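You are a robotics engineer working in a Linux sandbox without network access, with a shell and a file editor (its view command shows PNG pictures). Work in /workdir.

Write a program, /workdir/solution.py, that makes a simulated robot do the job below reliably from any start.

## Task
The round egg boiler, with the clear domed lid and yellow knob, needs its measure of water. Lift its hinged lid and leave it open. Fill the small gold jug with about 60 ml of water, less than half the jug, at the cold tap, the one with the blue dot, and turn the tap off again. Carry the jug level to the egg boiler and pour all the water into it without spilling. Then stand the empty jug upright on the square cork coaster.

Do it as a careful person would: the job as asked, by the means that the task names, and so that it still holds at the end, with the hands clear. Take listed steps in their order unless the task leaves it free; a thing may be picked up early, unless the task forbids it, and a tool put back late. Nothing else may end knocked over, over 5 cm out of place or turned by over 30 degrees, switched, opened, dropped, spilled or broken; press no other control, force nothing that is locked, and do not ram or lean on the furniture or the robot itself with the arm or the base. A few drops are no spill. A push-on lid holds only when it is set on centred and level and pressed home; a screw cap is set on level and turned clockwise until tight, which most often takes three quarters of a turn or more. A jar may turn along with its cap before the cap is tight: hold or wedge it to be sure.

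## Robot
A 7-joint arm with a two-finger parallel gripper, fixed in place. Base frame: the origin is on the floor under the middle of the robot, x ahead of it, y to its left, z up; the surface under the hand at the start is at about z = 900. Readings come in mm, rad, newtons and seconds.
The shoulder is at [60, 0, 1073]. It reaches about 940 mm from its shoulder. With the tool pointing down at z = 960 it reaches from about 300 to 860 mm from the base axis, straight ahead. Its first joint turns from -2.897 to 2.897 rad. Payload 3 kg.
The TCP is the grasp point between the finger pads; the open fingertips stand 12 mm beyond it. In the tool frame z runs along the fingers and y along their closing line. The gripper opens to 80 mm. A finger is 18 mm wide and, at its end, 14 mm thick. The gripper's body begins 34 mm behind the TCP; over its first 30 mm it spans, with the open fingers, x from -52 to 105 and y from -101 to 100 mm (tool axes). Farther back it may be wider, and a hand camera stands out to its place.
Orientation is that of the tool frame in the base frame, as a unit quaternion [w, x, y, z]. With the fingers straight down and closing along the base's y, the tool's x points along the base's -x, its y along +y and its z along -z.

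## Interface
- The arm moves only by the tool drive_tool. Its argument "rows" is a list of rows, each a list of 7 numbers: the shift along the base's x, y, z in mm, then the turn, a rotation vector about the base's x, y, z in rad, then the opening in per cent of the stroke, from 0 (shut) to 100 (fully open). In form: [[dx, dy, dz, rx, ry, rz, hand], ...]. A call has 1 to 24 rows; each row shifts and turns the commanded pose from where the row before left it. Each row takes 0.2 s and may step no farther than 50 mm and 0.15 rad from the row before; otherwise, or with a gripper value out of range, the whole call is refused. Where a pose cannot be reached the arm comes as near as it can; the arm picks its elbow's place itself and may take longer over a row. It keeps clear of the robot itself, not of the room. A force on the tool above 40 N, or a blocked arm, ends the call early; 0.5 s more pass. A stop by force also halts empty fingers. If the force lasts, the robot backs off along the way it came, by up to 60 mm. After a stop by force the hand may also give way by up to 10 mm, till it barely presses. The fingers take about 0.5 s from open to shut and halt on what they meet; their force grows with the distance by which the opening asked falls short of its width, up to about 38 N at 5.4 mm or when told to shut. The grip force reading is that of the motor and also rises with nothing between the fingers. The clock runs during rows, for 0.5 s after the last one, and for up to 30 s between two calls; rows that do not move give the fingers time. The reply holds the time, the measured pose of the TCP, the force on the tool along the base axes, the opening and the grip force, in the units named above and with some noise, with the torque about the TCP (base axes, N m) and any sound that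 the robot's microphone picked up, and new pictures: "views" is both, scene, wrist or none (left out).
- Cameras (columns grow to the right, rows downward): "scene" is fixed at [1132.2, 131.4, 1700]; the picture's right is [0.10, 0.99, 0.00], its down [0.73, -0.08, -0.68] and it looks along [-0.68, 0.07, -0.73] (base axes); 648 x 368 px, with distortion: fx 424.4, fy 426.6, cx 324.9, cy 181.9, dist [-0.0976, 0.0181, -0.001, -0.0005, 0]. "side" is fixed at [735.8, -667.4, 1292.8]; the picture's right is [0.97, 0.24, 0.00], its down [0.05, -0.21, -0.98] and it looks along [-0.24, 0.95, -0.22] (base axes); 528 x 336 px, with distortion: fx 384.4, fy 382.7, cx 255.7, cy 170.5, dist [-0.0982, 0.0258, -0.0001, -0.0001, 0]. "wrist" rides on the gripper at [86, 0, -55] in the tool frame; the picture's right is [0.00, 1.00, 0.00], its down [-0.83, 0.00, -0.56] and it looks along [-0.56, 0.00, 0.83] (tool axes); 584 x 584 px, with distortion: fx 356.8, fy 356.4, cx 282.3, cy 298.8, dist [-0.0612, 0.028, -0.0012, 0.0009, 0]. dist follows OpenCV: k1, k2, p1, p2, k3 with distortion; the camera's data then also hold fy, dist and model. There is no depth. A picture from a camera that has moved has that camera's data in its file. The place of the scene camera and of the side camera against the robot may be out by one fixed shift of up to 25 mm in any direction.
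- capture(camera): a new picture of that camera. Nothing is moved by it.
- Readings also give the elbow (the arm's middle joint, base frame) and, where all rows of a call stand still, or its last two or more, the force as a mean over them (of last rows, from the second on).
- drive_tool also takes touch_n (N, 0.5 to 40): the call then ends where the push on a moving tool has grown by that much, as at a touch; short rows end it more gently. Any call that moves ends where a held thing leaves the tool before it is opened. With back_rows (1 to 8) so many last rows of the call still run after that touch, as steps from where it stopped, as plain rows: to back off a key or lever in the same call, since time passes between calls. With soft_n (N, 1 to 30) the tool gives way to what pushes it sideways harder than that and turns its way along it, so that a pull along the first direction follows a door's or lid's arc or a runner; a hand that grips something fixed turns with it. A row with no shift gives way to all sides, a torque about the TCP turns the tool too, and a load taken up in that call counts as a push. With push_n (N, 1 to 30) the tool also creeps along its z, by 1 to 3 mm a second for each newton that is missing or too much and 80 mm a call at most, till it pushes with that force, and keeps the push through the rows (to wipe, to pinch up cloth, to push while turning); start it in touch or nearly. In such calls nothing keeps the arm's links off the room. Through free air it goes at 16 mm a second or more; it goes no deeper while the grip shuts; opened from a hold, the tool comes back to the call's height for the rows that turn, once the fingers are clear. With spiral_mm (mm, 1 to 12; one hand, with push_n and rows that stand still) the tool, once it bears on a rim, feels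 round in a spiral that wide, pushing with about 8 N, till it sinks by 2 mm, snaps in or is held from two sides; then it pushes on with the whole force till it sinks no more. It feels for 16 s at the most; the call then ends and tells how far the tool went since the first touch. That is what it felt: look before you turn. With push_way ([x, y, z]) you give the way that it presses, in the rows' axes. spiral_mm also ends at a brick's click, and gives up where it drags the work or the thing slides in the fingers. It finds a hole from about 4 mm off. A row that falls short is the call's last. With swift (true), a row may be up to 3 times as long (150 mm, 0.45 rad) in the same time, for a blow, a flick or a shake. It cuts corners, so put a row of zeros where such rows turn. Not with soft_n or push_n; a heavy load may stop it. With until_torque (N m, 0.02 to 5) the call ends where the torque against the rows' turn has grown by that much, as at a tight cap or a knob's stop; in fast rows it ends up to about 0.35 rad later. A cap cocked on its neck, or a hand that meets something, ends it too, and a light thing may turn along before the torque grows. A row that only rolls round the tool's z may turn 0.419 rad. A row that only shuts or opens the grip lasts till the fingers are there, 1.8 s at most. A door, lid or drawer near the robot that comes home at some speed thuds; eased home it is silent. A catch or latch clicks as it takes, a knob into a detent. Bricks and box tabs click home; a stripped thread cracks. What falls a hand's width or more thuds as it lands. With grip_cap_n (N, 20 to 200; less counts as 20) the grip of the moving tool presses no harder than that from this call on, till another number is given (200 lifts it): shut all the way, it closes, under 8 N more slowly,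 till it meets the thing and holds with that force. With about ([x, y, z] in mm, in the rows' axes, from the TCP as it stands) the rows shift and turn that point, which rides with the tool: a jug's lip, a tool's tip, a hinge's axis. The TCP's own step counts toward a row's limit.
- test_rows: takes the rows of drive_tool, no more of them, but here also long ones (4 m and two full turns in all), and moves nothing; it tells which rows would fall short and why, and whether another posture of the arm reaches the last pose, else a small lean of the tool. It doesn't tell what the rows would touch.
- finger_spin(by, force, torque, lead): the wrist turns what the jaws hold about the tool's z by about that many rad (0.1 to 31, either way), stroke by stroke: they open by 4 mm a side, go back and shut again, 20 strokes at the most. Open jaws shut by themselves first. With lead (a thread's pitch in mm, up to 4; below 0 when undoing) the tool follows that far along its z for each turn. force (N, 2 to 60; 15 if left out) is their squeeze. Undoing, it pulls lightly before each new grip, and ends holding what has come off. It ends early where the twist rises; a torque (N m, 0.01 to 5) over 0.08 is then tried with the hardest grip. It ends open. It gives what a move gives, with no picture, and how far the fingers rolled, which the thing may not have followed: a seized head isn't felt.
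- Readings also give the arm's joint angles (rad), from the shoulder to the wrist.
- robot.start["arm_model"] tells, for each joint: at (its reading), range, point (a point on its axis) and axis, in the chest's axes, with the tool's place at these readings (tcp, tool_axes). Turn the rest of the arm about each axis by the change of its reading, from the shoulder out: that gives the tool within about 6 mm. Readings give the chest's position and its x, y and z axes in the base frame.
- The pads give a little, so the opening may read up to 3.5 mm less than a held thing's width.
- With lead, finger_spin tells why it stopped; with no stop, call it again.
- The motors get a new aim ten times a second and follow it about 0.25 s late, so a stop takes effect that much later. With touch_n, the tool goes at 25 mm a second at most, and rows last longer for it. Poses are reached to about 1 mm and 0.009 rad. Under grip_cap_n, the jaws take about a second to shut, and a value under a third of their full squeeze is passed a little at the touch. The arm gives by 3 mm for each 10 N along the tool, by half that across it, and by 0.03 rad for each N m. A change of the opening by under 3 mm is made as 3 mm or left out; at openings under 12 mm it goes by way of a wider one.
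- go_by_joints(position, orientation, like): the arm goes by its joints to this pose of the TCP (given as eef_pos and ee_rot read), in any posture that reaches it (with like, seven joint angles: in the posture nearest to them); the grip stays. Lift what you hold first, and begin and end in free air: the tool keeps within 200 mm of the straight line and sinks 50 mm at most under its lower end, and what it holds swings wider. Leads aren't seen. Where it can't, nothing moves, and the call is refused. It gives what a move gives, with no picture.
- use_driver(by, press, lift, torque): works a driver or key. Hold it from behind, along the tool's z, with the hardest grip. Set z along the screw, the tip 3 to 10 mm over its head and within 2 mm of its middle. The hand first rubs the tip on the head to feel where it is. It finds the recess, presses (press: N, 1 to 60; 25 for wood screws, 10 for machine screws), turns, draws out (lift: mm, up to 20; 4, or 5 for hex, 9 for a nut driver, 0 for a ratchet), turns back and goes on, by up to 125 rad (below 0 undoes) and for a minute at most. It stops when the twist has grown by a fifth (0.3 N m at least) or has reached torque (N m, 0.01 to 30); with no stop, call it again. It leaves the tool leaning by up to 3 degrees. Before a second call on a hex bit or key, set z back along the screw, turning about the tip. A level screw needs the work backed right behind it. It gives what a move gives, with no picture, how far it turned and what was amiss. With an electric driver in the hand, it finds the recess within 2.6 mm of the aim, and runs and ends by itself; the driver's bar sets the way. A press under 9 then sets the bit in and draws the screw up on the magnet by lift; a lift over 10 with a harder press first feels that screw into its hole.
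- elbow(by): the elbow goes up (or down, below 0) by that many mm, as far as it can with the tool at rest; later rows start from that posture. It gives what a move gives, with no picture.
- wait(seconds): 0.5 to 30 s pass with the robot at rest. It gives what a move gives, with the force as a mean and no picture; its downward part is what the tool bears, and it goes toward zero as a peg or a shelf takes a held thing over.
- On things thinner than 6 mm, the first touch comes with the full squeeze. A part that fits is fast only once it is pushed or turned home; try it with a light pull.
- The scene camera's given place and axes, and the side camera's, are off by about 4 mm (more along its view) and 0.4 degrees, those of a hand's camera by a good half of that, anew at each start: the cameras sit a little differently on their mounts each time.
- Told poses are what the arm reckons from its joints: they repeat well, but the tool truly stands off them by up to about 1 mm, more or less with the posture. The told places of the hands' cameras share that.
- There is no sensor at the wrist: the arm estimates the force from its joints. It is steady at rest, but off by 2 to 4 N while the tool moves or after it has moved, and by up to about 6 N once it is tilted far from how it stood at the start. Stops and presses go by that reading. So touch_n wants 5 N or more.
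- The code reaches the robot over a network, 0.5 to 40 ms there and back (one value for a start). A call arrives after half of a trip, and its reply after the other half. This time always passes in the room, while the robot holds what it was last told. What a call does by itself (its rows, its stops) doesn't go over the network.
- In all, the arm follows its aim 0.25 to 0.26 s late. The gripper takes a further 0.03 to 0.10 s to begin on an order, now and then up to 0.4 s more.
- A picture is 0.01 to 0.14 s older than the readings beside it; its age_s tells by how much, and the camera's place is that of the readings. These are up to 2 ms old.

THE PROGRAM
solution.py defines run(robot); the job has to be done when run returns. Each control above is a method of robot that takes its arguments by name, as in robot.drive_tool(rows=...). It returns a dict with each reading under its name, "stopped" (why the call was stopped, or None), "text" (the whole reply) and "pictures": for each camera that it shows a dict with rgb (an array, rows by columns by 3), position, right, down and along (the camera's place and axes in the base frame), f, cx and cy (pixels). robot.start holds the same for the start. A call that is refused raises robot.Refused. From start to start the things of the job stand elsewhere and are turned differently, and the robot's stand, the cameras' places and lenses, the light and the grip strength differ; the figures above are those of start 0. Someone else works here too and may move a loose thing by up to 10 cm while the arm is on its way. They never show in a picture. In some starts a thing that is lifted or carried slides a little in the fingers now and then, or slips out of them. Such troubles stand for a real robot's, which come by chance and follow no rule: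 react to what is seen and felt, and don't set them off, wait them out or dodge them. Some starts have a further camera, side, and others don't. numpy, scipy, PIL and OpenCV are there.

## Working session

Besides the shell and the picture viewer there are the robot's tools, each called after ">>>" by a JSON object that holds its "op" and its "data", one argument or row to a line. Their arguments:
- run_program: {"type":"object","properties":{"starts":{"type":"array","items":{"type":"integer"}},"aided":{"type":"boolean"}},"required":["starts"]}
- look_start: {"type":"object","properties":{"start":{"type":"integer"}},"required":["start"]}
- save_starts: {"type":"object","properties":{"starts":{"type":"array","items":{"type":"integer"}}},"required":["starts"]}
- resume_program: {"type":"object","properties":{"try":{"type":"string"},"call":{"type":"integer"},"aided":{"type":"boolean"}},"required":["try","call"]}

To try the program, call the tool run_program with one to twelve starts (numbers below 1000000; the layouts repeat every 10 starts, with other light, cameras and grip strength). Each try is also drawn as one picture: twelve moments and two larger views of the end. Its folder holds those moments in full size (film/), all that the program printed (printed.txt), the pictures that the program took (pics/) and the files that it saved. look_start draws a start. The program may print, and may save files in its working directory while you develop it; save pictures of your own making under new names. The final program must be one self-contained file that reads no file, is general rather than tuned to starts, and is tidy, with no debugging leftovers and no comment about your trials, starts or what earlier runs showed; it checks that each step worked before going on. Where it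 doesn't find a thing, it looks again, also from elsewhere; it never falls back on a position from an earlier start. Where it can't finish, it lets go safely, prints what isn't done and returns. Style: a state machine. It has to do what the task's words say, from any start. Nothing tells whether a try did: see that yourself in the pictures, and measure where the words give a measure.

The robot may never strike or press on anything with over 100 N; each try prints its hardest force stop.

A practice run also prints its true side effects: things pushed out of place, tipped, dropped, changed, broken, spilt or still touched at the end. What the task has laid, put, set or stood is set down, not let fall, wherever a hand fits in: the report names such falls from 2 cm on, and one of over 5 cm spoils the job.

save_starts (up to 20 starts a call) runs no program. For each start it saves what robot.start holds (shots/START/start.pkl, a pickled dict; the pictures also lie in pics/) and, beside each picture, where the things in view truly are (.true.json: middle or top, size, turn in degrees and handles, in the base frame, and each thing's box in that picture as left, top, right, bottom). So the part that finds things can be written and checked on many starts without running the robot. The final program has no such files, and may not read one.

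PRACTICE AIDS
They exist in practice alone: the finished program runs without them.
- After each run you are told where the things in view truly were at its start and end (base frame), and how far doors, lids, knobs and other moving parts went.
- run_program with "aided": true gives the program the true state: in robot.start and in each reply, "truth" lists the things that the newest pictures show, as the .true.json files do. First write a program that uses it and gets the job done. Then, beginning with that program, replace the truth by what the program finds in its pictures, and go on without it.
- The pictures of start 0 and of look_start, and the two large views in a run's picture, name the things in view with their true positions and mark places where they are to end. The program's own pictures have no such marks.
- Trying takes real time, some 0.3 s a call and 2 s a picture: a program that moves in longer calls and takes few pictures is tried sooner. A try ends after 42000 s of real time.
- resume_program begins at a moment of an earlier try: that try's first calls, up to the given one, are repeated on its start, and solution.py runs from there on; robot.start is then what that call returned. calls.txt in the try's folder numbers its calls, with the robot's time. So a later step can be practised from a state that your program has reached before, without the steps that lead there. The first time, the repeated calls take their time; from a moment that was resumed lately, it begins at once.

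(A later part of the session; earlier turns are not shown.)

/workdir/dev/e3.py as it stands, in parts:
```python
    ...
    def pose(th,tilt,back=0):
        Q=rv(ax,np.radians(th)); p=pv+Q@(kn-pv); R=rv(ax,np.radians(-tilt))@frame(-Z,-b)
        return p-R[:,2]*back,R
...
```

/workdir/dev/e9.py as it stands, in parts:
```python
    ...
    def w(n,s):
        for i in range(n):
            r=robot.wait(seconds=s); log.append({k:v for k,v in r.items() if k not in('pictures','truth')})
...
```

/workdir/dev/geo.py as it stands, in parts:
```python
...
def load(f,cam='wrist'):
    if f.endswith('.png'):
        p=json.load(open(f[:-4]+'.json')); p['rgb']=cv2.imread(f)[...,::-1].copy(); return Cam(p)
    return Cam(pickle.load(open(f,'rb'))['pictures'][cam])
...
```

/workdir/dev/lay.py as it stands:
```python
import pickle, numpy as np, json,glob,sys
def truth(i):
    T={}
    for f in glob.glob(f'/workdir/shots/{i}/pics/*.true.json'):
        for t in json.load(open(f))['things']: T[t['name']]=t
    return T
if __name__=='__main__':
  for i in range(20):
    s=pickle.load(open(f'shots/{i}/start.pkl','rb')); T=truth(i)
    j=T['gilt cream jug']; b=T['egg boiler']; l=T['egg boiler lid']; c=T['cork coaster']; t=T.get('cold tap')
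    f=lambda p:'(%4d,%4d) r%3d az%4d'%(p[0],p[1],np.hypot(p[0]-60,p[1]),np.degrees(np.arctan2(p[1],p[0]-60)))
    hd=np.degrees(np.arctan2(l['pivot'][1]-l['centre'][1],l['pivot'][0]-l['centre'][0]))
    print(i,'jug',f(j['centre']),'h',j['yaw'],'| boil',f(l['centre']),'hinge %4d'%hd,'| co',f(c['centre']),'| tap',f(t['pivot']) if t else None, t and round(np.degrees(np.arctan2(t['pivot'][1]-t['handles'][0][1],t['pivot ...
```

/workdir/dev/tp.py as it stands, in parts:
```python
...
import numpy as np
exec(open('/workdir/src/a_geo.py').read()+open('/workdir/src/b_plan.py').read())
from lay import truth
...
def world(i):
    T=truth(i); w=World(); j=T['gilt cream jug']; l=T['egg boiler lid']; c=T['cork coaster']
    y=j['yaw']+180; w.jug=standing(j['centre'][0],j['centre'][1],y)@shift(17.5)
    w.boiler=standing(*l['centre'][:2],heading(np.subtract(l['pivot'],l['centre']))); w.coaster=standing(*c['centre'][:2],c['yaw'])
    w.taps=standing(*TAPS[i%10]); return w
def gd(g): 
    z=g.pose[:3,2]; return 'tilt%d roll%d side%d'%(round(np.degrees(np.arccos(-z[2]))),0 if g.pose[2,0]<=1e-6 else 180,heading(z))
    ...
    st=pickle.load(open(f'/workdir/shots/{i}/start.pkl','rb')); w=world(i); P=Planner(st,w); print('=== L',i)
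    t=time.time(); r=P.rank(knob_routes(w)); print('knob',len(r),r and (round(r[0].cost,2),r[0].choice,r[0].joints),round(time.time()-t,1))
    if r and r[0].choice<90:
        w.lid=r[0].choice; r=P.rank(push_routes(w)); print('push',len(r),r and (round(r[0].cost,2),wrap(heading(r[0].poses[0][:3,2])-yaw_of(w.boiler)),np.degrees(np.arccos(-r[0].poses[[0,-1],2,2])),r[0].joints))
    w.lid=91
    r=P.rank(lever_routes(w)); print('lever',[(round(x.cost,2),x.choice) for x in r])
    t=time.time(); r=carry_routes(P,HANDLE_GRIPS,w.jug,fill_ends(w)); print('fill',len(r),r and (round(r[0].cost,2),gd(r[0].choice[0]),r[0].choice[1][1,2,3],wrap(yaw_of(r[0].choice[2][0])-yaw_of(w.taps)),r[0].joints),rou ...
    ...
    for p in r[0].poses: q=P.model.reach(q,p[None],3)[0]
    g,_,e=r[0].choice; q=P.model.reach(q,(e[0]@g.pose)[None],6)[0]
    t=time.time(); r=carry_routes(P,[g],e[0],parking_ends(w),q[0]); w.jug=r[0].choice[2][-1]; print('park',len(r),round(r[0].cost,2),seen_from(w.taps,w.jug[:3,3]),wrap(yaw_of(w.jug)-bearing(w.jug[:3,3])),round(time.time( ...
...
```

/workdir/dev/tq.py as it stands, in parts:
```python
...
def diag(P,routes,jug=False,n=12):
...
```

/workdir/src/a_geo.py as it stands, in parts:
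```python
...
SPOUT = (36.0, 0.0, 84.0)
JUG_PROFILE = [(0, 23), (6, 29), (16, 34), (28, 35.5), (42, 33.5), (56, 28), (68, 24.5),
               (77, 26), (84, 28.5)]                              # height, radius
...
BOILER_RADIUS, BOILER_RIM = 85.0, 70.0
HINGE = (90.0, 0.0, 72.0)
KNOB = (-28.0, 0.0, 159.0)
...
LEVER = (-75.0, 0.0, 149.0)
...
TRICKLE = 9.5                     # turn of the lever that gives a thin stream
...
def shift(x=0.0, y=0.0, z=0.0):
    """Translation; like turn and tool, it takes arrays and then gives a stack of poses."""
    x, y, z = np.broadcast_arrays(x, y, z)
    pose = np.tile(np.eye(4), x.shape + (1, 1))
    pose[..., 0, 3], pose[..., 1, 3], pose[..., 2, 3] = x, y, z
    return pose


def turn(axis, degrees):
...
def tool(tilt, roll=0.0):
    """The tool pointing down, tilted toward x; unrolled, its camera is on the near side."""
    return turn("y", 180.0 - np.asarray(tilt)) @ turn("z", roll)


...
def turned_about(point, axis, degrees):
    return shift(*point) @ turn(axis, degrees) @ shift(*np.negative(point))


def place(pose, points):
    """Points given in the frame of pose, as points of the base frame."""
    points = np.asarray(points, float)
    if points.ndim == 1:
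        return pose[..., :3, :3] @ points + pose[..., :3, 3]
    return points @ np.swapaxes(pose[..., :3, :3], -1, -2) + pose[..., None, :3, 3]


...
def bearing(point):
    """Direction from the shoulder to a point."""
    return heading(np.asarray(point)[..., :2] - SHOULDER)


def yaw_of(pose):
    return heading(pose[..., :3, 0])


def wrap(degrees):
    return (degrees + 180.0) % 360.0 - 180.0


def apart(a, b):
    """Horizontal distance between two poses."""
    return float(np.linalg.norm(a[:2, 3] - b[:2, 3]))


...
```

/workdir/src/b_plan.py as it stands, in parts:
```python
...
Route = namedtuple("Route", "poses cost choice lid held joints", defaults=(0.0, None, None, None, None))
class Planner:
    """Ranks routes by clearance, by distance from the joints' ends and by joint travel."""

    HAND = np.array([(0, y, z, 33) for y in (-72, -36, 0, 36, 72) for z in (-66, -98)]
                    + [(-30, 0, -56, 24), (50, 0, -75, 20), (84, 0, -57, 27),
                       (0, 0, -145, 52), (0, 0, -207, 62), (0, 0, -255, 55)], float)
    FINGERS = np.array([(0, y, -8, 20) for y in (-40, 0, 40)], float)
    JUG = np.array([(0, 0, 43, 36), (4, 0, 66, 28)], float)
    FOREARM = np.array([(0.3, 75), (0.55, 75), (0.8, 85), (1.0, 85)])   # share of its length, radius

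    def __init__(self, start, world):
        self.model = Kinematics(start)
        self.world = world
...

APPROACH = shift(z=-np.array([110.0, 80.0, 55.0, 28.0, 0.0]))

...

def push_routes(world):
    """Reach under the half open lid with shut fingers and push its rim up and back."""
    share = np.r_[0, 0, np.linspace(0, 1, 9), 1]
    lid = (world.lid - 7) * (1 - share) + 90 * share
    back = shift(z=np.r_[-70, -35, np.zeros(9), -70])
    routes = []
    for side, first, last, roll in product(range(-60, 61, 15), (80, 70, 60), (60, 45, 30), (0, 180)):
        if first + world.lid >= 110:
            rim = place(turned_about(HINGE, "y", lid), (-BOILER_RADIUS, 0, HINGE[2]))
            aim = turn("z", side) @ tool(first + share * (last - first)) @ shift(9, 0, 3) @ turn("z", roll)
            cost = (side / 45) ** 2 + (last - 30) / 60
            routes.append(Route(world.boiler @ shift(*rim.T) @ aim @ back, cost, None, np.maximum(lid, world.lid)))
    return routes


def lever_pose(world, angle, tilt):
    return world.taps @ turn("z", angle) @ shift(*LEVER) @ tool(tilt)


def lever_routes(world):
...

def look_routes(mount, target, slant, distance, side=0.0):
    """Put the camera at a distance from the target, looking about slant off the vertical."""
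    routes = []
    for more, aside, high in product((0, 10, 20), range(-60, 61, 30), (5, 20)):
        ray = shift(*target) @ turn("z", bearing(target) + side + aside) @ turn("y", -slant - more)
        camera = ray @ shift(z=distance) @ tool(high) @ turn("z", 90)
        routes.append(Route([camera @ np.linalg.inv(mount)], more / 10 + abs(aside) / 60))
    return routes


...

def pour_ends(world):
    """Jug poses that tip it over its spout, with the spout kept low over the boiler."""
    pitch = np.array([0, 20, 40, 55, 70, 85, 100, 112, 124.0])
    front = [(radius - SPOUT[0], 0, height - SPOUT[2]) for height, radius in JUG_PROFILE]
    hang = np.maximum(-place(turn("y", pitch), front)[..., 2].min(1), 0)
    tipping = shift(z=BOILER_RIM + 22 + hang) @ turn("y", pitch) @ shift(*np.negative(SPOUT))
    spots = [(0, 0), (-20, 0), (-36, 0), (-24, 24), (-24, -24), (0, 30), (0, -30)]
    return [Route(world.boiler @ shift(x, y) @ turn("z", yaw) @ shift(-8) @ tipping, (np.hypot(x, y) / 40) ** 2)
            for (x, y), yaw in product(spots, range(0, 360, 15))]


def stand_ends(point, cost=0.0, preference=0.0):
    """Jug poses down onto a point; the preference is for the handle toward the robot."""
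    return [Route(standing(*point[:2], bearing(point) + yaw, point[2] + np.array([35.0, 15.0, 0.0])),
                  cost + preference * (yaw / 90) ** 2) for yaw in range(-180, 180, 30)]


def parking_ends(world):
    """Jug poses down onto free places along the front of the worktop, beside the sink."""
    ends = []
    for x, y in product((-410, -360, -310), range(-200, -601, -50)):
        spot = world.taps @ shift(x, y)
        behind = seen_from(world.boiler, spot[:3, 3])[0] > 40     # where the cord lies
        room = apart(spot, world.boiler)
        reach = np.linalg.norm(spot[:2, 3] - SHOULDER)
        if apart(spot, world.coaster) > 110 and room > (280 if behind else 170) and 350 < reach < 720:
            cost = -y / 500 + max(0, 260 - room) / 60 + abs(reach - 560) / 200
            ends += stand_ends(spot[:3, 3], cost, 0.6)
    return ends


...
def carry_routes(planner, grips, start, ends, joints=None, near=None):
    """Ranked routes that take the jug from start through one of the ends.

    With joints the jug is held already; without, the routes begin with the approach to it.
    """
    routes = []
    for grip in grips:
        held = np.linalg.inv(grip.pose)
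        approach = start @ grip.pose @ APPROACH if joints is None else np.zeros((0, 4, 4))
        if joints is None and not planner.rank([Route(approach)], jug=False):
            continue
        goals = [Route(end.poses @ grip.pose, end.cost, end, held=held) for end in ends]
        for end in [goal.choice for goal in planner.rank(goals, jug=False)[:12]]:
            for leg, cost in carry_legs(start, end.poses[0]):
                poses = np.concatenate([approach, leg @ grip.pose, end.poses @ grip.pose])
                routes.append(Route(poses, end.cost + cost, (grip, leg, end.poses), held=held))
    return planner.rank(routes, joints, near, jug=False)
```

```bash
cd /workdir; cat > dev/tq2.py <<'E'
import sys; sys.path.insert(0,'/workdir/dev')
from tq import *
for i in map(int,sys.argv[1:]):
    st=pickle.load(open(f'/workdir/shots/{i}/start.pkl','rb')); w=world(i); P=Planner(st,w); print('L',i,'delta',wrap(yaw_of(w.boiler)-bearing(w.boiler[:3,3])))
    share = np.r_[np.zeros(len(APPROACH) - 1), np.linspace(0, 1, 13), 1]
    back = np.concatenate([APPROACH, shift(z=np.r_[np.zeros(12), -70])])
    routes=[]
    for end, first, last, roll in product((38,), (-30,-15,0,15,30,45), (-15,0,30,45), (0,)):
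            lid = share * end
            knob = place(turned_about(HINGE, "y", lid), KNOB)
            poses = w.boiler @ shift(*knob.T) @ tool(first + share * (last - first), roll) @ back
            routes.append(Route(poses, 0, (end,first,last,roll), lid))
    diag(P,routes,True)
i=2;st=pickle.load(open(f'/workdir/shots/{i}/start.pkl','rb')); w=world(i); P=Planner(st,w); w.lid=91; diag(P,lever_routes(w),True)
i=9;st=pickle.load(open(f'/workdir/shots/{i}/start.pkl','rb')); w=world(i); P=Planner(st,w); w.lid=91; diag(P,[Route(w.jug@g.pose@APPROACH,0,gd(g)) for g in NECK_GRIPS+HANDLE_GRIPS])
i=0;st=pickle.load(open(f'/workdir/shots/{i}/start.pkl','rb')); w=world(i); P=Planner(st,w); w.lid=91; diag(P,[Route(w.jug@g.pose@APPROACH,0,gd(g)) for g in HANDLE_GRIPS])
E
OMP_NUM_THREADS=1 python3 dev/tq2.py 3 5
```

```text
L 3 delta 42.68974626417338
(38, -30, -15, 0) gap 12@4 span 918@17 miss 231@0 margin [2.12 0.57 2.45 0.   2.86 0.92 2.8 ] fore 54@4
(38, -30, 0, 0) gap 12@4 span 910@0 miss 231@0 margin [2.05 0.57 2.45 0.   2.86 0.92 2.78] fore 54@4
(38, -30, 30, 0) gap 2@16 span 910@0 miss 231@0 margin [1.91 0.57 2.45 0.   2.47 0.92 2.72] fore 54@4
(38, -30, 45, 0) gap -19@16 span 910@0 miss 231@0 margin [1.83 0.57 2.45 0.   2.14 0.92 2.43] fore 54@4
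(38, -15, -15, 0) gap 19@14 span 918@17 miss 230@17 margin [2.09 0.6  2.65 0.   2.86 1.1  2.81] fore 71@16
(38, -15, 0, 0) gap 19@14 span 869@17 miss 135@17 margin [2.05 0.66 2.65 0.   2.86 1.14 2.78] fore 107@4
(38, -15, 30, 0) gap 2@16 span 863@0 miss 134@0 margin [1.94 0.66 2.65 0.   2.44 1.14 2.71] fore 107@4
(38, -15, 45, 0) gap -19@16 span 863@0 miss 134@0 margin [1.82 0.66 2.65 0.   2.14 1.14 2.43] fore 107@4
(38, 0, -15, 0) gap 19@7 span 918@17 miss 230@17 margin [2.02 0.6  2.67 0.   2.74 1.1  2.81] fore 71@16
(38, 0, 0, 0) gap 19@14 span 869@17 miss 135@17 margin [2.02 0.67 2.68 0.   2.73 1.33 2.78] fore 108@16
(38, 0, 30, 0) gap 2@16 span 810@0 miss 20@0 margin [1.83 0.82 2.7  0.   2.54 1.34 2.75] fore 126@4
(38, 0, 45, 0) gap -19@16 span 810@0 miss 20@0 margin [1.67 0.82 2.55 0.   2.24 1.28 2.48] fore 115@16
(38, 15, -15, 0) gap 19@4 span 918@17 miss 230@17 margin [2.07 0.6  2.19 0.   2.24 1.1  2.56] fore 71@16
(38, 15, 0, 0) gap 19@14 span 869@17 miss 135@17 margin [1.88 0.67 2.82 0.   2.67 1.33 2.76] fore 108@16
(38, 15, 30, 0) gap 2@16 span 765@16 miss 0@17 margin [1.86 1.07 2.73 0.67 2.52 1.55 2.74] fore 126@4
(38, 15, 45, 0) gap -19@16 span 753@0 miss 0@17 margin [1.71 1.14 2.59 0.76 2.22 1.29 2.47] fore 115@16
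(38, 30, -15, 0) gap 19@4 span 918@17 miss 230@17 margin [1.75 0.6  2.67 0.   2.41 1.1  2.54] fore 72@16
(38, 30, 0, 0) gap 19@14 span 869@17 miss 135@17 margin [1.75 0.67 2.73 0.   2.41 1.33 2.54] fore 109@16
(38, 30, 30, 0) gap 2@16 span 765@16 miss 0@17 margin [1.75 1.07 2.73 0.67 2.41 1.37 2.54] fore 126@4
(38, 30, 45, 0) gap -19@16 span 728@16 miss 0@17 margin [1.73 1.15 2.62 0.89 2.21 1.29 2.46] fore 115@16
(38, 45, -15, 0) gap 19@14 span 918@17 miss 230@17 margin [1.63 0.6  2.64 0.   2.02 1.1  2.2 ] fore 72@16
(38, 45, 0, 0) gap 19@15 span 869@17 miss 135@17 margin [1.63 0.67 2.64 0.   2.02 1.22 2.2 ] fore 109@16
(38, 45, 30, 0) gap 2@16 span 765@16 miss 0@17 margin [1.63 1.07 2.64 0.67 2.02 1.22 2.2 ] fore 118@0
(38, 45, 45, 0) gap -19@16 span 728@16 miss 0@17 margin [1.63 1.15 2.64 0.89 2.02 1.22 2.2 ] fore 116@16
L 5 delta 116.36422464143516
(38, -30, -15, 0) gap 12@4 span 774@17 miss 0@17 margin [1.76 1.1  2.74 0.56 2.39 1.63 1.78] fore 114@4
(38, -30, 0, 0) gap 12@4 span 801@17 miss 1@17 margin [1.76 0.9  2.74 0.05 2.39 1.33 1.69] fore 114@4
(38, -30, 30, 0) gap 2@16 span 847@17 miss 115@17 margin [2.19 0.67 2.15 0.   1.98 1.11 1.74] fore 118@4
(38, -30, 45, 0) gap -19@16 span 864@17 miss 156@17 margin [2.18 0.56 2.02 0.   1.98 1.02 1.71] fore 93@16
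(38, -15, -15, 0) gap 19@14 span 790@0 miss 0@17 margin [1.81 1.04 2.81 0.39 2.62 1.63 1.68] fore 124@4
(38, -15, 0, 0) gap 19@14 span 801@17 miss 1@17 margin [1.89 0.9  2.81 0.05 2.65 1.33 1.68] fore 124@4
(38, -15, 30, 0) gap 2@16 span 847@17 miss 115@17 margin [2.18 0.67 2.16 0.   2.18 1.11 1.72] fore 126@4
(38, -15, 45, 0) gap -19@16 span 864@17 miss 156@17 margin [2.18 0.56 2.02 0.   2.18 1.02 1.69] fore 94@16
(38, 0, -15, 0) gap 19@7 span 826@0 miss 58@0 margin [1.79 0.75 2.79 0.   2.64 1.34 1.58] fore 126@4
(38, 0, 0, 0) gap 19@10 span 826@0 miss 58@0 margin [1.92 0.75 2.85 0.   2.85 1.33 1.58] fore 126@4
(38, 0, 30, 0) gap 2@16 span 847@17 miss 116@17 margin [2.01 0.68 2.29 0.   2.76 1.1  1.58] fore 126@4
(38, 0, 45, 0) gap -19@16 span 864@17 miss 155@17 margin [2.01 0.56 2.02 0.   2.77 1.02 1.58] fore 95@16
(38, 15, -15, 0) gap 19@4 span 862@0 miss 138@0 margin [1.91 0.64 2.6  0.   2.53 1.2  1.59] fore 102@4
(38, 15, 0, 0) gap 19@14 span 862@0 miss 138@0 margin [1.98 0.64 2.6  0.   2.72 1.2  1.59] fore 102@4
(38, 15, 30, 0) gap 2@16 span 862@0 miss 138@0 margin [2.14 0.64 2.29 0.   2.84 1.11 1.59] fore 102@4
(38, 15, 45, 0) gap -19@16 span 864@17 miss 155@17 margin [2.14 0.56 2.02 0.   2.84 1.02 1.59] fore 95@16
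(38, 30, -15, 0) gap 19@11 span 894@0 miss 208@0 margin [1.96 0.55 2.35 0.   2.49 1.05 1.63] fore 66@4
(38, 30, 0, 0) gap 19@14 span 894@0 miss 208@0 margin [2.   0.55 2.35 0.   2.66 1.05 1.63] fore 66@4
(38, 30, 30, 0) gap 2@16 span 894@0 miss 208@0 margin [2.19 0.55 2.29 0.   2.86 1.05 1.63] fore 66@4
(38, 30, 45, 0) gap -19@16 span 894@0 miss 208@0 margin [2.23 0.55 2.02 0.   2.85 1.02 1.63] fore 66@4
(38, 45, -15, 0) gap -9@0 span 921@0 miss 270@0 margin [2.   0.46 2.1  0.   2.46 0.9  1.65] fore 36@4
(38, 45, 0, 0) gap -9@0 span 921@0 miss 270@0 margin [2.02 0.46 2.1  0.   2.62 0.9  1.67] fore 36@4
(38, 45, 30, 0) gap -9@0 span 921@0 miss 270@0 margin [2.2  0.46 2.1  0.   2.85 0.9  1.7 ] fore 36@4
(38, 45, 45, 0) gap -19@16 span 921@0 miss 270@0 margin [2.28 0.46 2.02 0.   2.86 0.9  1.7 ] fore 36@4
20 gap -15@5 span 705@6 miss 0@6 margin [0.72 1.18 2.13 1.06 2.32 1.36 2.29] fore 59@6
30 gap -24@4 span 673@6 miss 0@6 margin [0.64 1.23 2.11 1.16 2.19 1.09 2.32] fore 54@6
40 gap -34@4 span 643@6 miss 1@6 margin [0.58 1.25 2.09 0.96 1.97 0.83 2.38] fore 55@6
tilt0 roll0 side-44 gap 98@4 span 902@0 miss 190@0 margin [1.68 0.41 2.86 0.   2.86 1.48 2.5 ] fore 85@4
tilt25 roll0 side-44 gap 57@4 span 802@4 miss 0@4 margin [1.58 0.55 2.8  0.13 2.68 1.5  2.6 ] fore 136@4
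tilt45 roll0 side-44 gap 22@4 span 747@4 miss 0@4 margin [1.02 0.69 2.12 0.69 2.71 0.88 2.62] fore 76@4
tilt0 roll0 side0 gap 98@4 span 902@0 miss 190@0 margin [1.68 0.41 2.86 0.   2.86 1.48 2.44] fore 85@4
tilt25 roll0 side0 gap 57@4 span 858@0 miss 108@0 margin [1.45 0.4  2.41 0.   2.86 1.65 2.36] fore 96@4
tilt45 roll0 side0 gap 22@4 span 837@4 miss 71@4 margin [1.26 0.34 2.05 0.   2.86 1.74 2.26] fore 85@4
tilt0 roll0 side44 gap 98@4 span 902@0 miss 190@0 margin [1.68 0.41 2.86 0.   2.86 1.48 1.66] fore 85@4
tilt25 roll0 side44 gap 57@4 span 957@0 miss 282@0 margin [1.51 0.35 2.45 0.   2.86 1.26 1.65] fore 59@4
tilt45 roll0 side44 gap 22@4 span 996@0 miss 349@0 margin [1.42 0.28 2.14 0.   2.86 1.08 1.69] fore 35@4
tilt0 roll0 side135 gap 98@4 span 902@0 miss 190@0 margin [1.68 0.41 2.86 0.   2.86 1.48 0.09] fore 85@4
tilt25 roll0 side135 gap 57@4 span 1017@0 miss 395@0 margin [1.73 0.33 2.68 0.   2.86 0.94 0.07] fore 30@4
tilt45 roll0 side135 gap 7@0 span 1092@0 miss 595@2 margin [1.7  0.09 2.5  0.   2.86 0.13 0.  ] fore -127@4
tilt0 roll0 side180 gap 98@4 span 902@0 miss 190@0 margin [1.68 0.41 2.86 0.   2.86 1.48 0.14] fore 85@4
tilt25 roll0 side180 gap 54@0 span 951@0 miss 277@0 margin [1.81 0.35 2.44 0.   2.86 1.28 0.12] fore 49@4
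tilt45 roll0 side180 gap -59@0 span 987@0 miss 342@0 margin [1.89 0.28 2.12 0.   2.86 1.11 0.16] fore 28@1
tilt0 roll0 side-135 gap 98@4 span 902@0 miss 190@0 margin [1.68 0.41 2.86 0.   2.86 1.48 0.92] fore 85@4
tilt25 roll0 side-135 gap 57@4 span 851@0 miss 97@0 margin [1.84 0.41 2.42 0.   2.86 1.67 0.84] fore 63@4
tilt45 roll0 side-135 gap 10@1 span 829@4 miss 58@4 margin [1.97 0.34 2.05 0.   2.86 1.78 0.72] fore 31@4
tilt15 roll0 side0 gap 78@4 span 864@0 miss 120@0 margin [1.48 0.45 2.59 0.   2.86 1.56 2.35] fore 114@4
tilt15 roll180 side0 gap 94@4 span 864@0 miss 119@0 margin [1.48 0.45 2.59 0.   2.86 1.56 0.23] fore 114@4
tilt30 roll0 side0 gap 51@4 span 843@0 miss 78@0 margin [1.33 0.42 2.31 0.   2.86 1.64 2.29] fore 112@4
tilt30 roll180 side0 gap 80@4 span 843@0 miss 78@0 margin [1.33 0.42 2.31 0.   2.86 1.64 0.29] fore 112@4
tilt45 roll0 side0 gap 24@4 span 828@0 miss 48@4 margin [1.19 0.36 2.04 0.   2.86 1.69 2.21] fore 98@4
tilt45 roll180 side0 gap 64@4 span 828@0 miss 48@4 margin [1.19 0.36 2.04 0.   2.86 1.69 0.37] fore 98@4
tilt15 roll0 side0 gap 78@4 span 798@0 miss 0@1 margin [2.63 0.75 2.81 0.04 2.67 1.31 1.37] fore 123@4
tilt15 roll180 side0 gap 61@4 span 798@0 miss 0@1 margin [2.63 0.75 2.81 0.04 2.67 1.31 1.17] fore 123@4
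tilt30 roll0 side0 gap 51@4 span 843@0 miss 95@0 margin [2.42 0.55 2.39 0.   2.85 1.15 1.47] fore 164@4
tilt30 roll180 side0 gap 77@4 span 843@0 miss 95@0 margin [2.42 0.55 2.39 0.   2.85 1.15 1.11] fore 164@4
tilt45 roll0 side0 gap 24@4 span 882@0 miss 176@0 margin [2.41 0.43 2.19 0.   2.86 0.99 1.52] fore 127@4
tilt45 roll180 side0 gap 64@4 span 882@0 miss 176@0 margin [2.41 0.43 2.19 0.   2.86 0.99 1.06] fore 127@4
```

```bash
cd /workdir; python3 - <<'E'
import re
s=open('src/b_plan.py').read()
s=s.replace("[(-30, 0, -56, 24), (50, 0, -75, 20), (84, 0, -57, 27),","[(-32, 0, -54, 28), (50, 0, -75, 20), (84, 0, -57, 27),")
a=s.index("APPROACH = shift"); b=s.index("def push_routes")
s=s[:a]+'''APPROACH = shift(z=-np.array([85.0, 55.0, 28.0, 0.0]))

# The tool's pose in the jug's frame, the opening to come with (%), the width when held.
Grip = namedtuple("Grip", "pose opening width")
HANDLE_GRIPS = [Grip(shift(x, 0, z) @ tool(tilt, roll), 50, (7, 17))
                for (x, z, tilt), roll in product([(-47, 72, 15), (-50, 71, 32), (-52, 70, 45)], (0, 180))]
NECK_GRIPS = [Grip(shift(z=70) @ turn("z", side) @ tool(tilt), 100, (42, 64))
              for side, tilt in product((-30, 0, 30, 150, 180, 210), (0, 25, 45))]


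def knob_routes(world):
    """Lift the lid by its knob, as far as the arm can follow it."""
    share = np.r_[np.zeros(len(APPROACH) - 1), np.linspace(0, 1, 13), 1]
    back = np.concatenate([APPROACH, shift(z=np.r_[np.zeros(12), -60])])
    routes = []
    for end, first, last, lean, roll in product((92, 55, 45, 36), range(-30, 31, 15), range(-72, 37, 12),
                                                (0, -14, 14), (0, 180)):
        if abs(last + end) <= 75:
            lid = share * end
            knob = place(turned_about(HINGE, "y", lid), np.add(KNOB, (0, 0, 2)))
            aim = tool(first + share * (last - first)) @ turn("x", lean) @ turn("z", roll)
            cost = (0 if end > 90 else 2 + (55 - end) / 15) + abs(last + end - first) / 100 + abs(lean) / 14
            routes.append(Route(world.boiler @ shift(*knob.T) @ aim @ back, cost, end, lid))
    return routes


'''+s[b:]
a=s.index("def lever_pose"); b=s.index("def look_routes")
s=s[:a]+'''def lever_pose(world, angle, aim):
    return world.taps @ turn("z", angle) @ shift(*LEVER) @ aim


def lever_routes(world):
    """Take the cold tap's lever and turn it a little either way."""
    routes = []
    for tilt, lean in product((10, 25, 38), range(-45, 46, 15)):
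        aim = turn("x", lean) @ tool(tilt)
        sweep = lever_pose(world, np.array([-4.0, TRICKLE + 6]), aim)
        poses = np.concatenate([lever_pose(world, world.lever, aim) @ APPROACH, sweep])
        routes.append(Route(poses, (38 - tilt) / 60 + abs(lean) / 45, aim))
    return routes


'''+s[b:]
a=s.index("def pour_ends"); b=s.index("def stand_ends")
s=s[:a]+'''def pour_ends(world):
    """Jug poses that tip it with its lip low over the boiler: over the spout, if there is room."""
    pitch = np.array([0, 25, 50, 70, 88, 106, 124.0])
    toward = bearing(world.boiler[:3, 3]) + 180
    centre = shift(*world.boiler[:3, 3])
    spots = [centre @ turn("z", way) @ shift(off) @ turn("z", -way)
             for way, off in ((0, 0), (toward, 30), (yaw_of(world.boiler) + 180, 30))]
    ends = []
    for side, lift, run_in in product((0, -45, 45, -90, 90), (22, 50), (0, 70)):
        lip = np.array([JUG_PROFILE[-1][1] if side else SPOUT[0], 0, SPOUT[2]])
        front = np.array([(radius, 0, height) for height, radius in JUG_PROFILE]) - lip
        hang = np.maximum(-place(turn("y", pitch), front)[..., 2].min(1), 0)
        tipping = shift(-8, 0, BOILER_RIM + lift + hang) @ turn("y", pitch) @ shift(*-lip) @ turn("z", side)
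        slide = turn("z", toward) @ shift(run_in * np.clip(1 - pitch / 50, 0, 1)) @ turn("z", -toward)
        for spot, yaw in product(spots, range(0, 360, 15)):
            cost = apart(spot, centre) / 40 + abs(side) / 45 + lift / 30 + run_in / 200
            ends.append(Route(spot @ slide @ turn("z", yaw) @ tipping, cost, (side, lift, run_in)))
    return ends


'''+s[b:]
s=s.replace("350 < reach < 720","350 < reach < 820")
s=s.replace("(grip, leg, end.poses), held","(grip, leg, end.poses, end.choice), held")
open('src/b_plan.py','w').write(s)
s=open('dev/tp.py').read()
s=s.replace("(round(x.cost,2),x.choice) for x in r]","(round(x.cost,2),x.choice[:3,2]) for x in r[:2]]").replace("g,_,e=r[0].choice","g,_,e,_=r[0].choice").replace("'delta',","r[0].choice[3],'delta',")
s=s.replace("r[0].choice,r[0].joints),round(time.time()-t,1))\n    if r and","r[0].choice,(np.linalg.inv(w.boiler)@r[0].poses[[0,-1]])[:,:3,2].ravel(),r[0].joints),round(time.time()-t,1))\n    if r and")
open('dev/tp.py','w').write(s)
E
OMP_NUM_THREADS=1 python3 dev/tp.py 0 1 2 3 4 5 6 7 8 9 2>&1 | sed 's/np.float64//g'
```

```text
=== L 0
knob 126 ((4.34), 45, array([ 0.5 , -0.  , -0.87,  0.21,  0.  , -0.98]), array([-0.26,  0.14,  0.71,  1.88, -0.64,  0.93,  1.26])) 0.8
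push 35 ((1.08), (0.0), array([70., 30.]), array([-0.22,  0.1 ,  0.83,  2.17, -1.62,  1.04, -0.99]))
lever [((1.08), array([ 0.42,  0.  , -0.91])), ((1.08), array([ 0.17,  0.  , -0.98]))]
fill 0 [] 0.1
G0 664 ((3.86), 'tilt0 roll0 side-29', array([640.93, -66.76, 900.  ])) 4.6
fill 64 ((3.49), 'tilt32 roll0 side0')
park 92 3.79 [-410. -350.    0.] 30.0 0.2
pour 215 ((5.81), 'tilt32 roll0 side0', (995.0), (45, 22, 0), 'delta', (-59.735181359129555), array([19.35, 17.7 , 94.52]), array([-1.03, -0.49,  0.79,  2.6 ,  1.13,  0.77, -1.51])) 4.1
=== L 1
knob 70 ((4.35), 45, array([ 0.5 , -0.  , -0.87,  0.21, -0.  , -0.98]), array([ 0.89,  0.05,  0.09,  1.97,  0.51,  0.81, -1.1 ])) 0.7
push 50 ((1.27), (0.0), array([70., 30.]), array([ 1.9 , -0.01, -1.08,  2.26,  1.67,  0.86, -2.18]))
lever [((1.07), array([ 0.42,  0.  , -0.91])), ((1.08), array([ 0.17,  0.  , -0.98]))]
fill 125 ((3.53), 'tilt32 roll0 side0', (995.0), (0.0), array([-0.4 ,  0.18,  0.96,  2.06,  0.49,  1.01, -1.81])) 1.0
park 64 4.39 [-410. -400.    0.] 30.0 0.2
pour 260 ((5.6), 'tilt45 roll0 side0', (995.0), (-45, 22, 0), 'delta', (56.341386290389266), array([ 19.95, -17.02,  94.52]), array([ 0.65, -0.21, -0.05,  2.56,  1.3 ,  0.46, -1.78])) 4.5
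=== L 2
knob 535 ((1.71), 92, array([ 0.26,  0.  , -0.97, -0.74,  0.  , -0.67]), array([ 1.34,  0.73, -0.64,  0.92,  0.64,  1.71, -1.99])) 1.5
lever [((2.5), array([ 0.17, -0.49, -0.85])), ((2.54), array([ 0.42, -0.45, -0.78]))]
fill 62 ((3.46), 'tilt32 roll0 side0', (935.0), (0.0), array([ 0.44,  0.32,  0.08,  1.71,  0.42,  1.47, -2.31])) 0.5
park 58 4.21 [-410. -300.    0.] 60.0 0.3
pour 87 ((6.6), 'tilt45 roll0 side0', (995.0), (45, 22, 70), 'delta', (-5.750131336914649), array([ 18.58, -18.51,  94.52]), array([ 0.37, -0.13,  0.07,  2.42,  0.97,  1.04, -2.08])) 2.7
=== L 3
knob 11 ((5.31), 36, array([ 0.5 , -0.  , -0.87,  0.41, -0.  , -0.91]), array([-0.51,  0.39, -0.6 ,  1.55,  0.75,  1.04, -1.25])) 0.6
push 16 ((1.99), (0.0), array([80., 60.]), array([-0.7 ,  0.36, -0.55,  1.99,  1.88,  1.23,  0.87]))
lever [((1.06), array([ 0.62,  0.  , -0.79])), ((1.07), array([ 0.42,  0.  , -0.91]))]
fill 117 ((3.53), 'tilt32 roll0 side0', (935.0), (0.0), array([-1.62,  0.67,  0.12,  1.22,  0.49,  1.38, -1.85])) 0.8
park 103 3.43 [-410. -200.    0.] 30.0 0.2
pour 210 ((6.51), 'tilt32 roll0 side0', (995.0), (45, 22, 0), 'delta', (-25.89941371559422), array([25.85, -4.42, 94.52]), array([-1.1 , -0.38, -0.03,  2.68,  0.72,  0.5 , -1.24])) 4.3
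=== L 4
knob 12 ((5.76), 36, array([ 0.49,  0.24, -0.84,  0.2 ,  0.24, -0.95]), array([ 0.68,  0.32, -0.11,  1.66, -0.4 ,  0.71,  1.21])) 0.6
push 10 ((1.93), (0.0), array([80., 60.]), array([ 0.56,  0.53,  0.38,  1.71, -1.72,  1.39, -0.96]))
lever [((1.05), array([ 0.42,  0.  , -0.91])), ((1.06), array([ 0.62,  0.  , -0.79]))]
fill 156 ((3.32), 'tilt32 roll0 side0', (935.0), (0.0), array([ 0.53,  0.59, -0.66,  1.4 ,  0.57,  1.8 , -2.76])) 1.3
park 47 3.28 [-310. -200.    0.] 30.0 0.4
pour 228 ((6.11), 'tilt45 roll0 side0', (995.0), (-45, 22, 0), 'delta', (32.30212906455455), array([23.46, 11.72, 94.52]), array([ 0.8 , -0.31, -0.08,  2.66,  1.28,  0.45, -1.78])) 4.3
=== L 5
knob 322 ((1.66), 92, array([-0.26,  0.  , -0.97, -0.87, -0.  , -0.5 ]), array([ 1.34,  0.78, -0.77,  0.94,  0.3 ,  1.43,  0.98])) 1.1
lever [((1.09), array([ 0.17,  0.  , -0.98])), ((1.09), array([ 0.42,  0.  , -0.91]))]
fill 67 ((3.81), 'tilt32 roll0 side0', (935.0), (15.0), array([-0.13,  0.77,  0.82,  1.27, -0.03,  1.54, -1.98])) 0.9
park 101 3.95 [-410. -400.    0.] 30.0 0.3
pour 3 ((11.31), 'tilt45 roll0 side0', (1060.0), (45, 50, 70), 'delta', (-20.689265842927938), array([-24.62, -25.67, 122.52]), array([-0.24, -0.59,  0.73,  2.75,  1.51,  0.87, -1.86])) 1.6
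=== L 6
knob 158 ((4.06), 45, array([ 0.5 , -0.  , -0.87,  0.  ,  0.  , -1.  ]), array([ 0.95, -0.03, -0.08,  2.05, -0.54,  0.82, -1.99])) 0.9
push 39 ((1.13), (0.0), array([70., 30.]), array([-0.2 , -0.19,  1.19,  2.33, -1.54,  0.77, -0.96]))
lever [((1.04), array([ 0.62,  0.  , -0.79])), ((1.06), array([ 0.42,  0.  , -0.91]))]
fill 137 ((3.17), 'tilt32 roll0 side0', (935.0), (0.0), array([-0.33, -0.46,  0.83,  2.47,  0.88,  1.36, -2.28])) 1.2
park 122 3.29 [-310. -200.    0.] -30.0 0.4
pour 195 ((5.76), 'tilt15 roll0 side0', (995.0), (0, 22, 70), 'delta', (78.50353164478446), array([-26.23,  -7.06,  92.  ]), array([ 1.39, -0.32, -0.01,  2.52, -0.23,  0.74,  0.79])) 3.4
=== L 7
knob 374 ((3.46), 55, array([ 0.5 , -0.  , -0.87,  0.  , -0.  , -1.  ]), array([ 1.48,  0.48, -0.88,  1.5 , -0.16,  1.27,  1.53])) 1.2
push 74 ((0.94), (0.0), array([60., 30.]), array([ 0.56,  0.48,  0.5 ,  1.49, -1.2 ,  1.68, -1.1 ]))
lever [((1.05), array([ 0.42,  0.  , -0.91])), ((1.06), array([ 0.62,  0.  , -0.79]))]
fill 112 ((3.05), 'tilt45 roll180 side0', (935.0), (0.0), array([ 0.8 , -0.18, -0.05,  2.44, -0.76,  1.32, -0.84])) 1.0
park 82 3.67 [-310. -200.    0.] -30.0 0.3
pour 151 ((6.16), 'tilt32 roll0 side0', (995.0), (-45, 22, 70), 'delta', (13.602411934241474), array([22.02, 14.24, 94.52]), array([ 0.97, -0.29,  0.01,  2.59, -0.74,  0.49,  1.25])) 3.4
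=== L 8
knob 32 ((5.32), 36, array([ 0.5 ,  0.  , -0.87,  0.41, -0.  , -0.91]), array([ 0.77,  0.18,  0.08,  1.83,  0.37,  0.71, -0.75])) 0.6
push 20 ((2.74), (15.0), array([80., 60.]), array([ 1.26,  0.26, -0.69,  2.14,  1.93,  1.19,  0.82]))
lever [((1.08), array([ 0.42,  0.  , -0.91])), ((1.09), array([ 0.17,  0.  , -0.98]))]
fill 119 ((3.59), 'tilt32 roll0 side0', (995.0), (15.0), array([ 0.38,  0.52,  0.16,  1.53,  0.53,  0.87, -1.33])) 0.8
park 105 3.66 [-360. -200.    0.] 60.0 0.3
pour 368 ((5.47), 'tilt45 roll0 side0', (995.0), (-45, 22, 0), 'delta', (36.83942927354286), array([ 17.77, -19.28,  94.52]), array([ 0.43, -0.21,  0.05,  2.5 ,  0.96,  1.06, -2.1 ])) 5.3
=== L 9
knob 28 ((4.69), 36, array([ 0.5 ,  0.  , -0.87,  0.21,  0.  , -0.98]), array([-1.1 ,  0.18,  0.1 ,  1.8 ,  0.46,  0.82, -1.02])) 0.7
push 18 ((1.98), (0.0), array([80., 60.]), array([-0.46,  0.22, -0.78,  2.2 ,  1.98,  1.14,  0.79]))
lever [((1.04), array([ 0.62,  0.  , -0.79])), ((1.06), array([ 0.42,  0.  , -0.91]))]
fill 0 [] 0.0
G0 75 ((5.13), 'tilt45 roll0 side-29', array([ 356., -750.,  900.])) 0.4
fill 67 ((3.38), 'tilt32 roll0 side0')
park 58 5.42 [-410. -400.    0.] 30.0 0.2
pour 251 ((5.4), 'tilt45 roll0 side0', (995.0), (-45, 22, 0), 'delta', (50.573535271680186), array([ 18.64, -18.45,  94.52]), array([-2.16,  0.53,  0.95,  1.97,  0.33,  0.24, -1.05])) 2.7
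```

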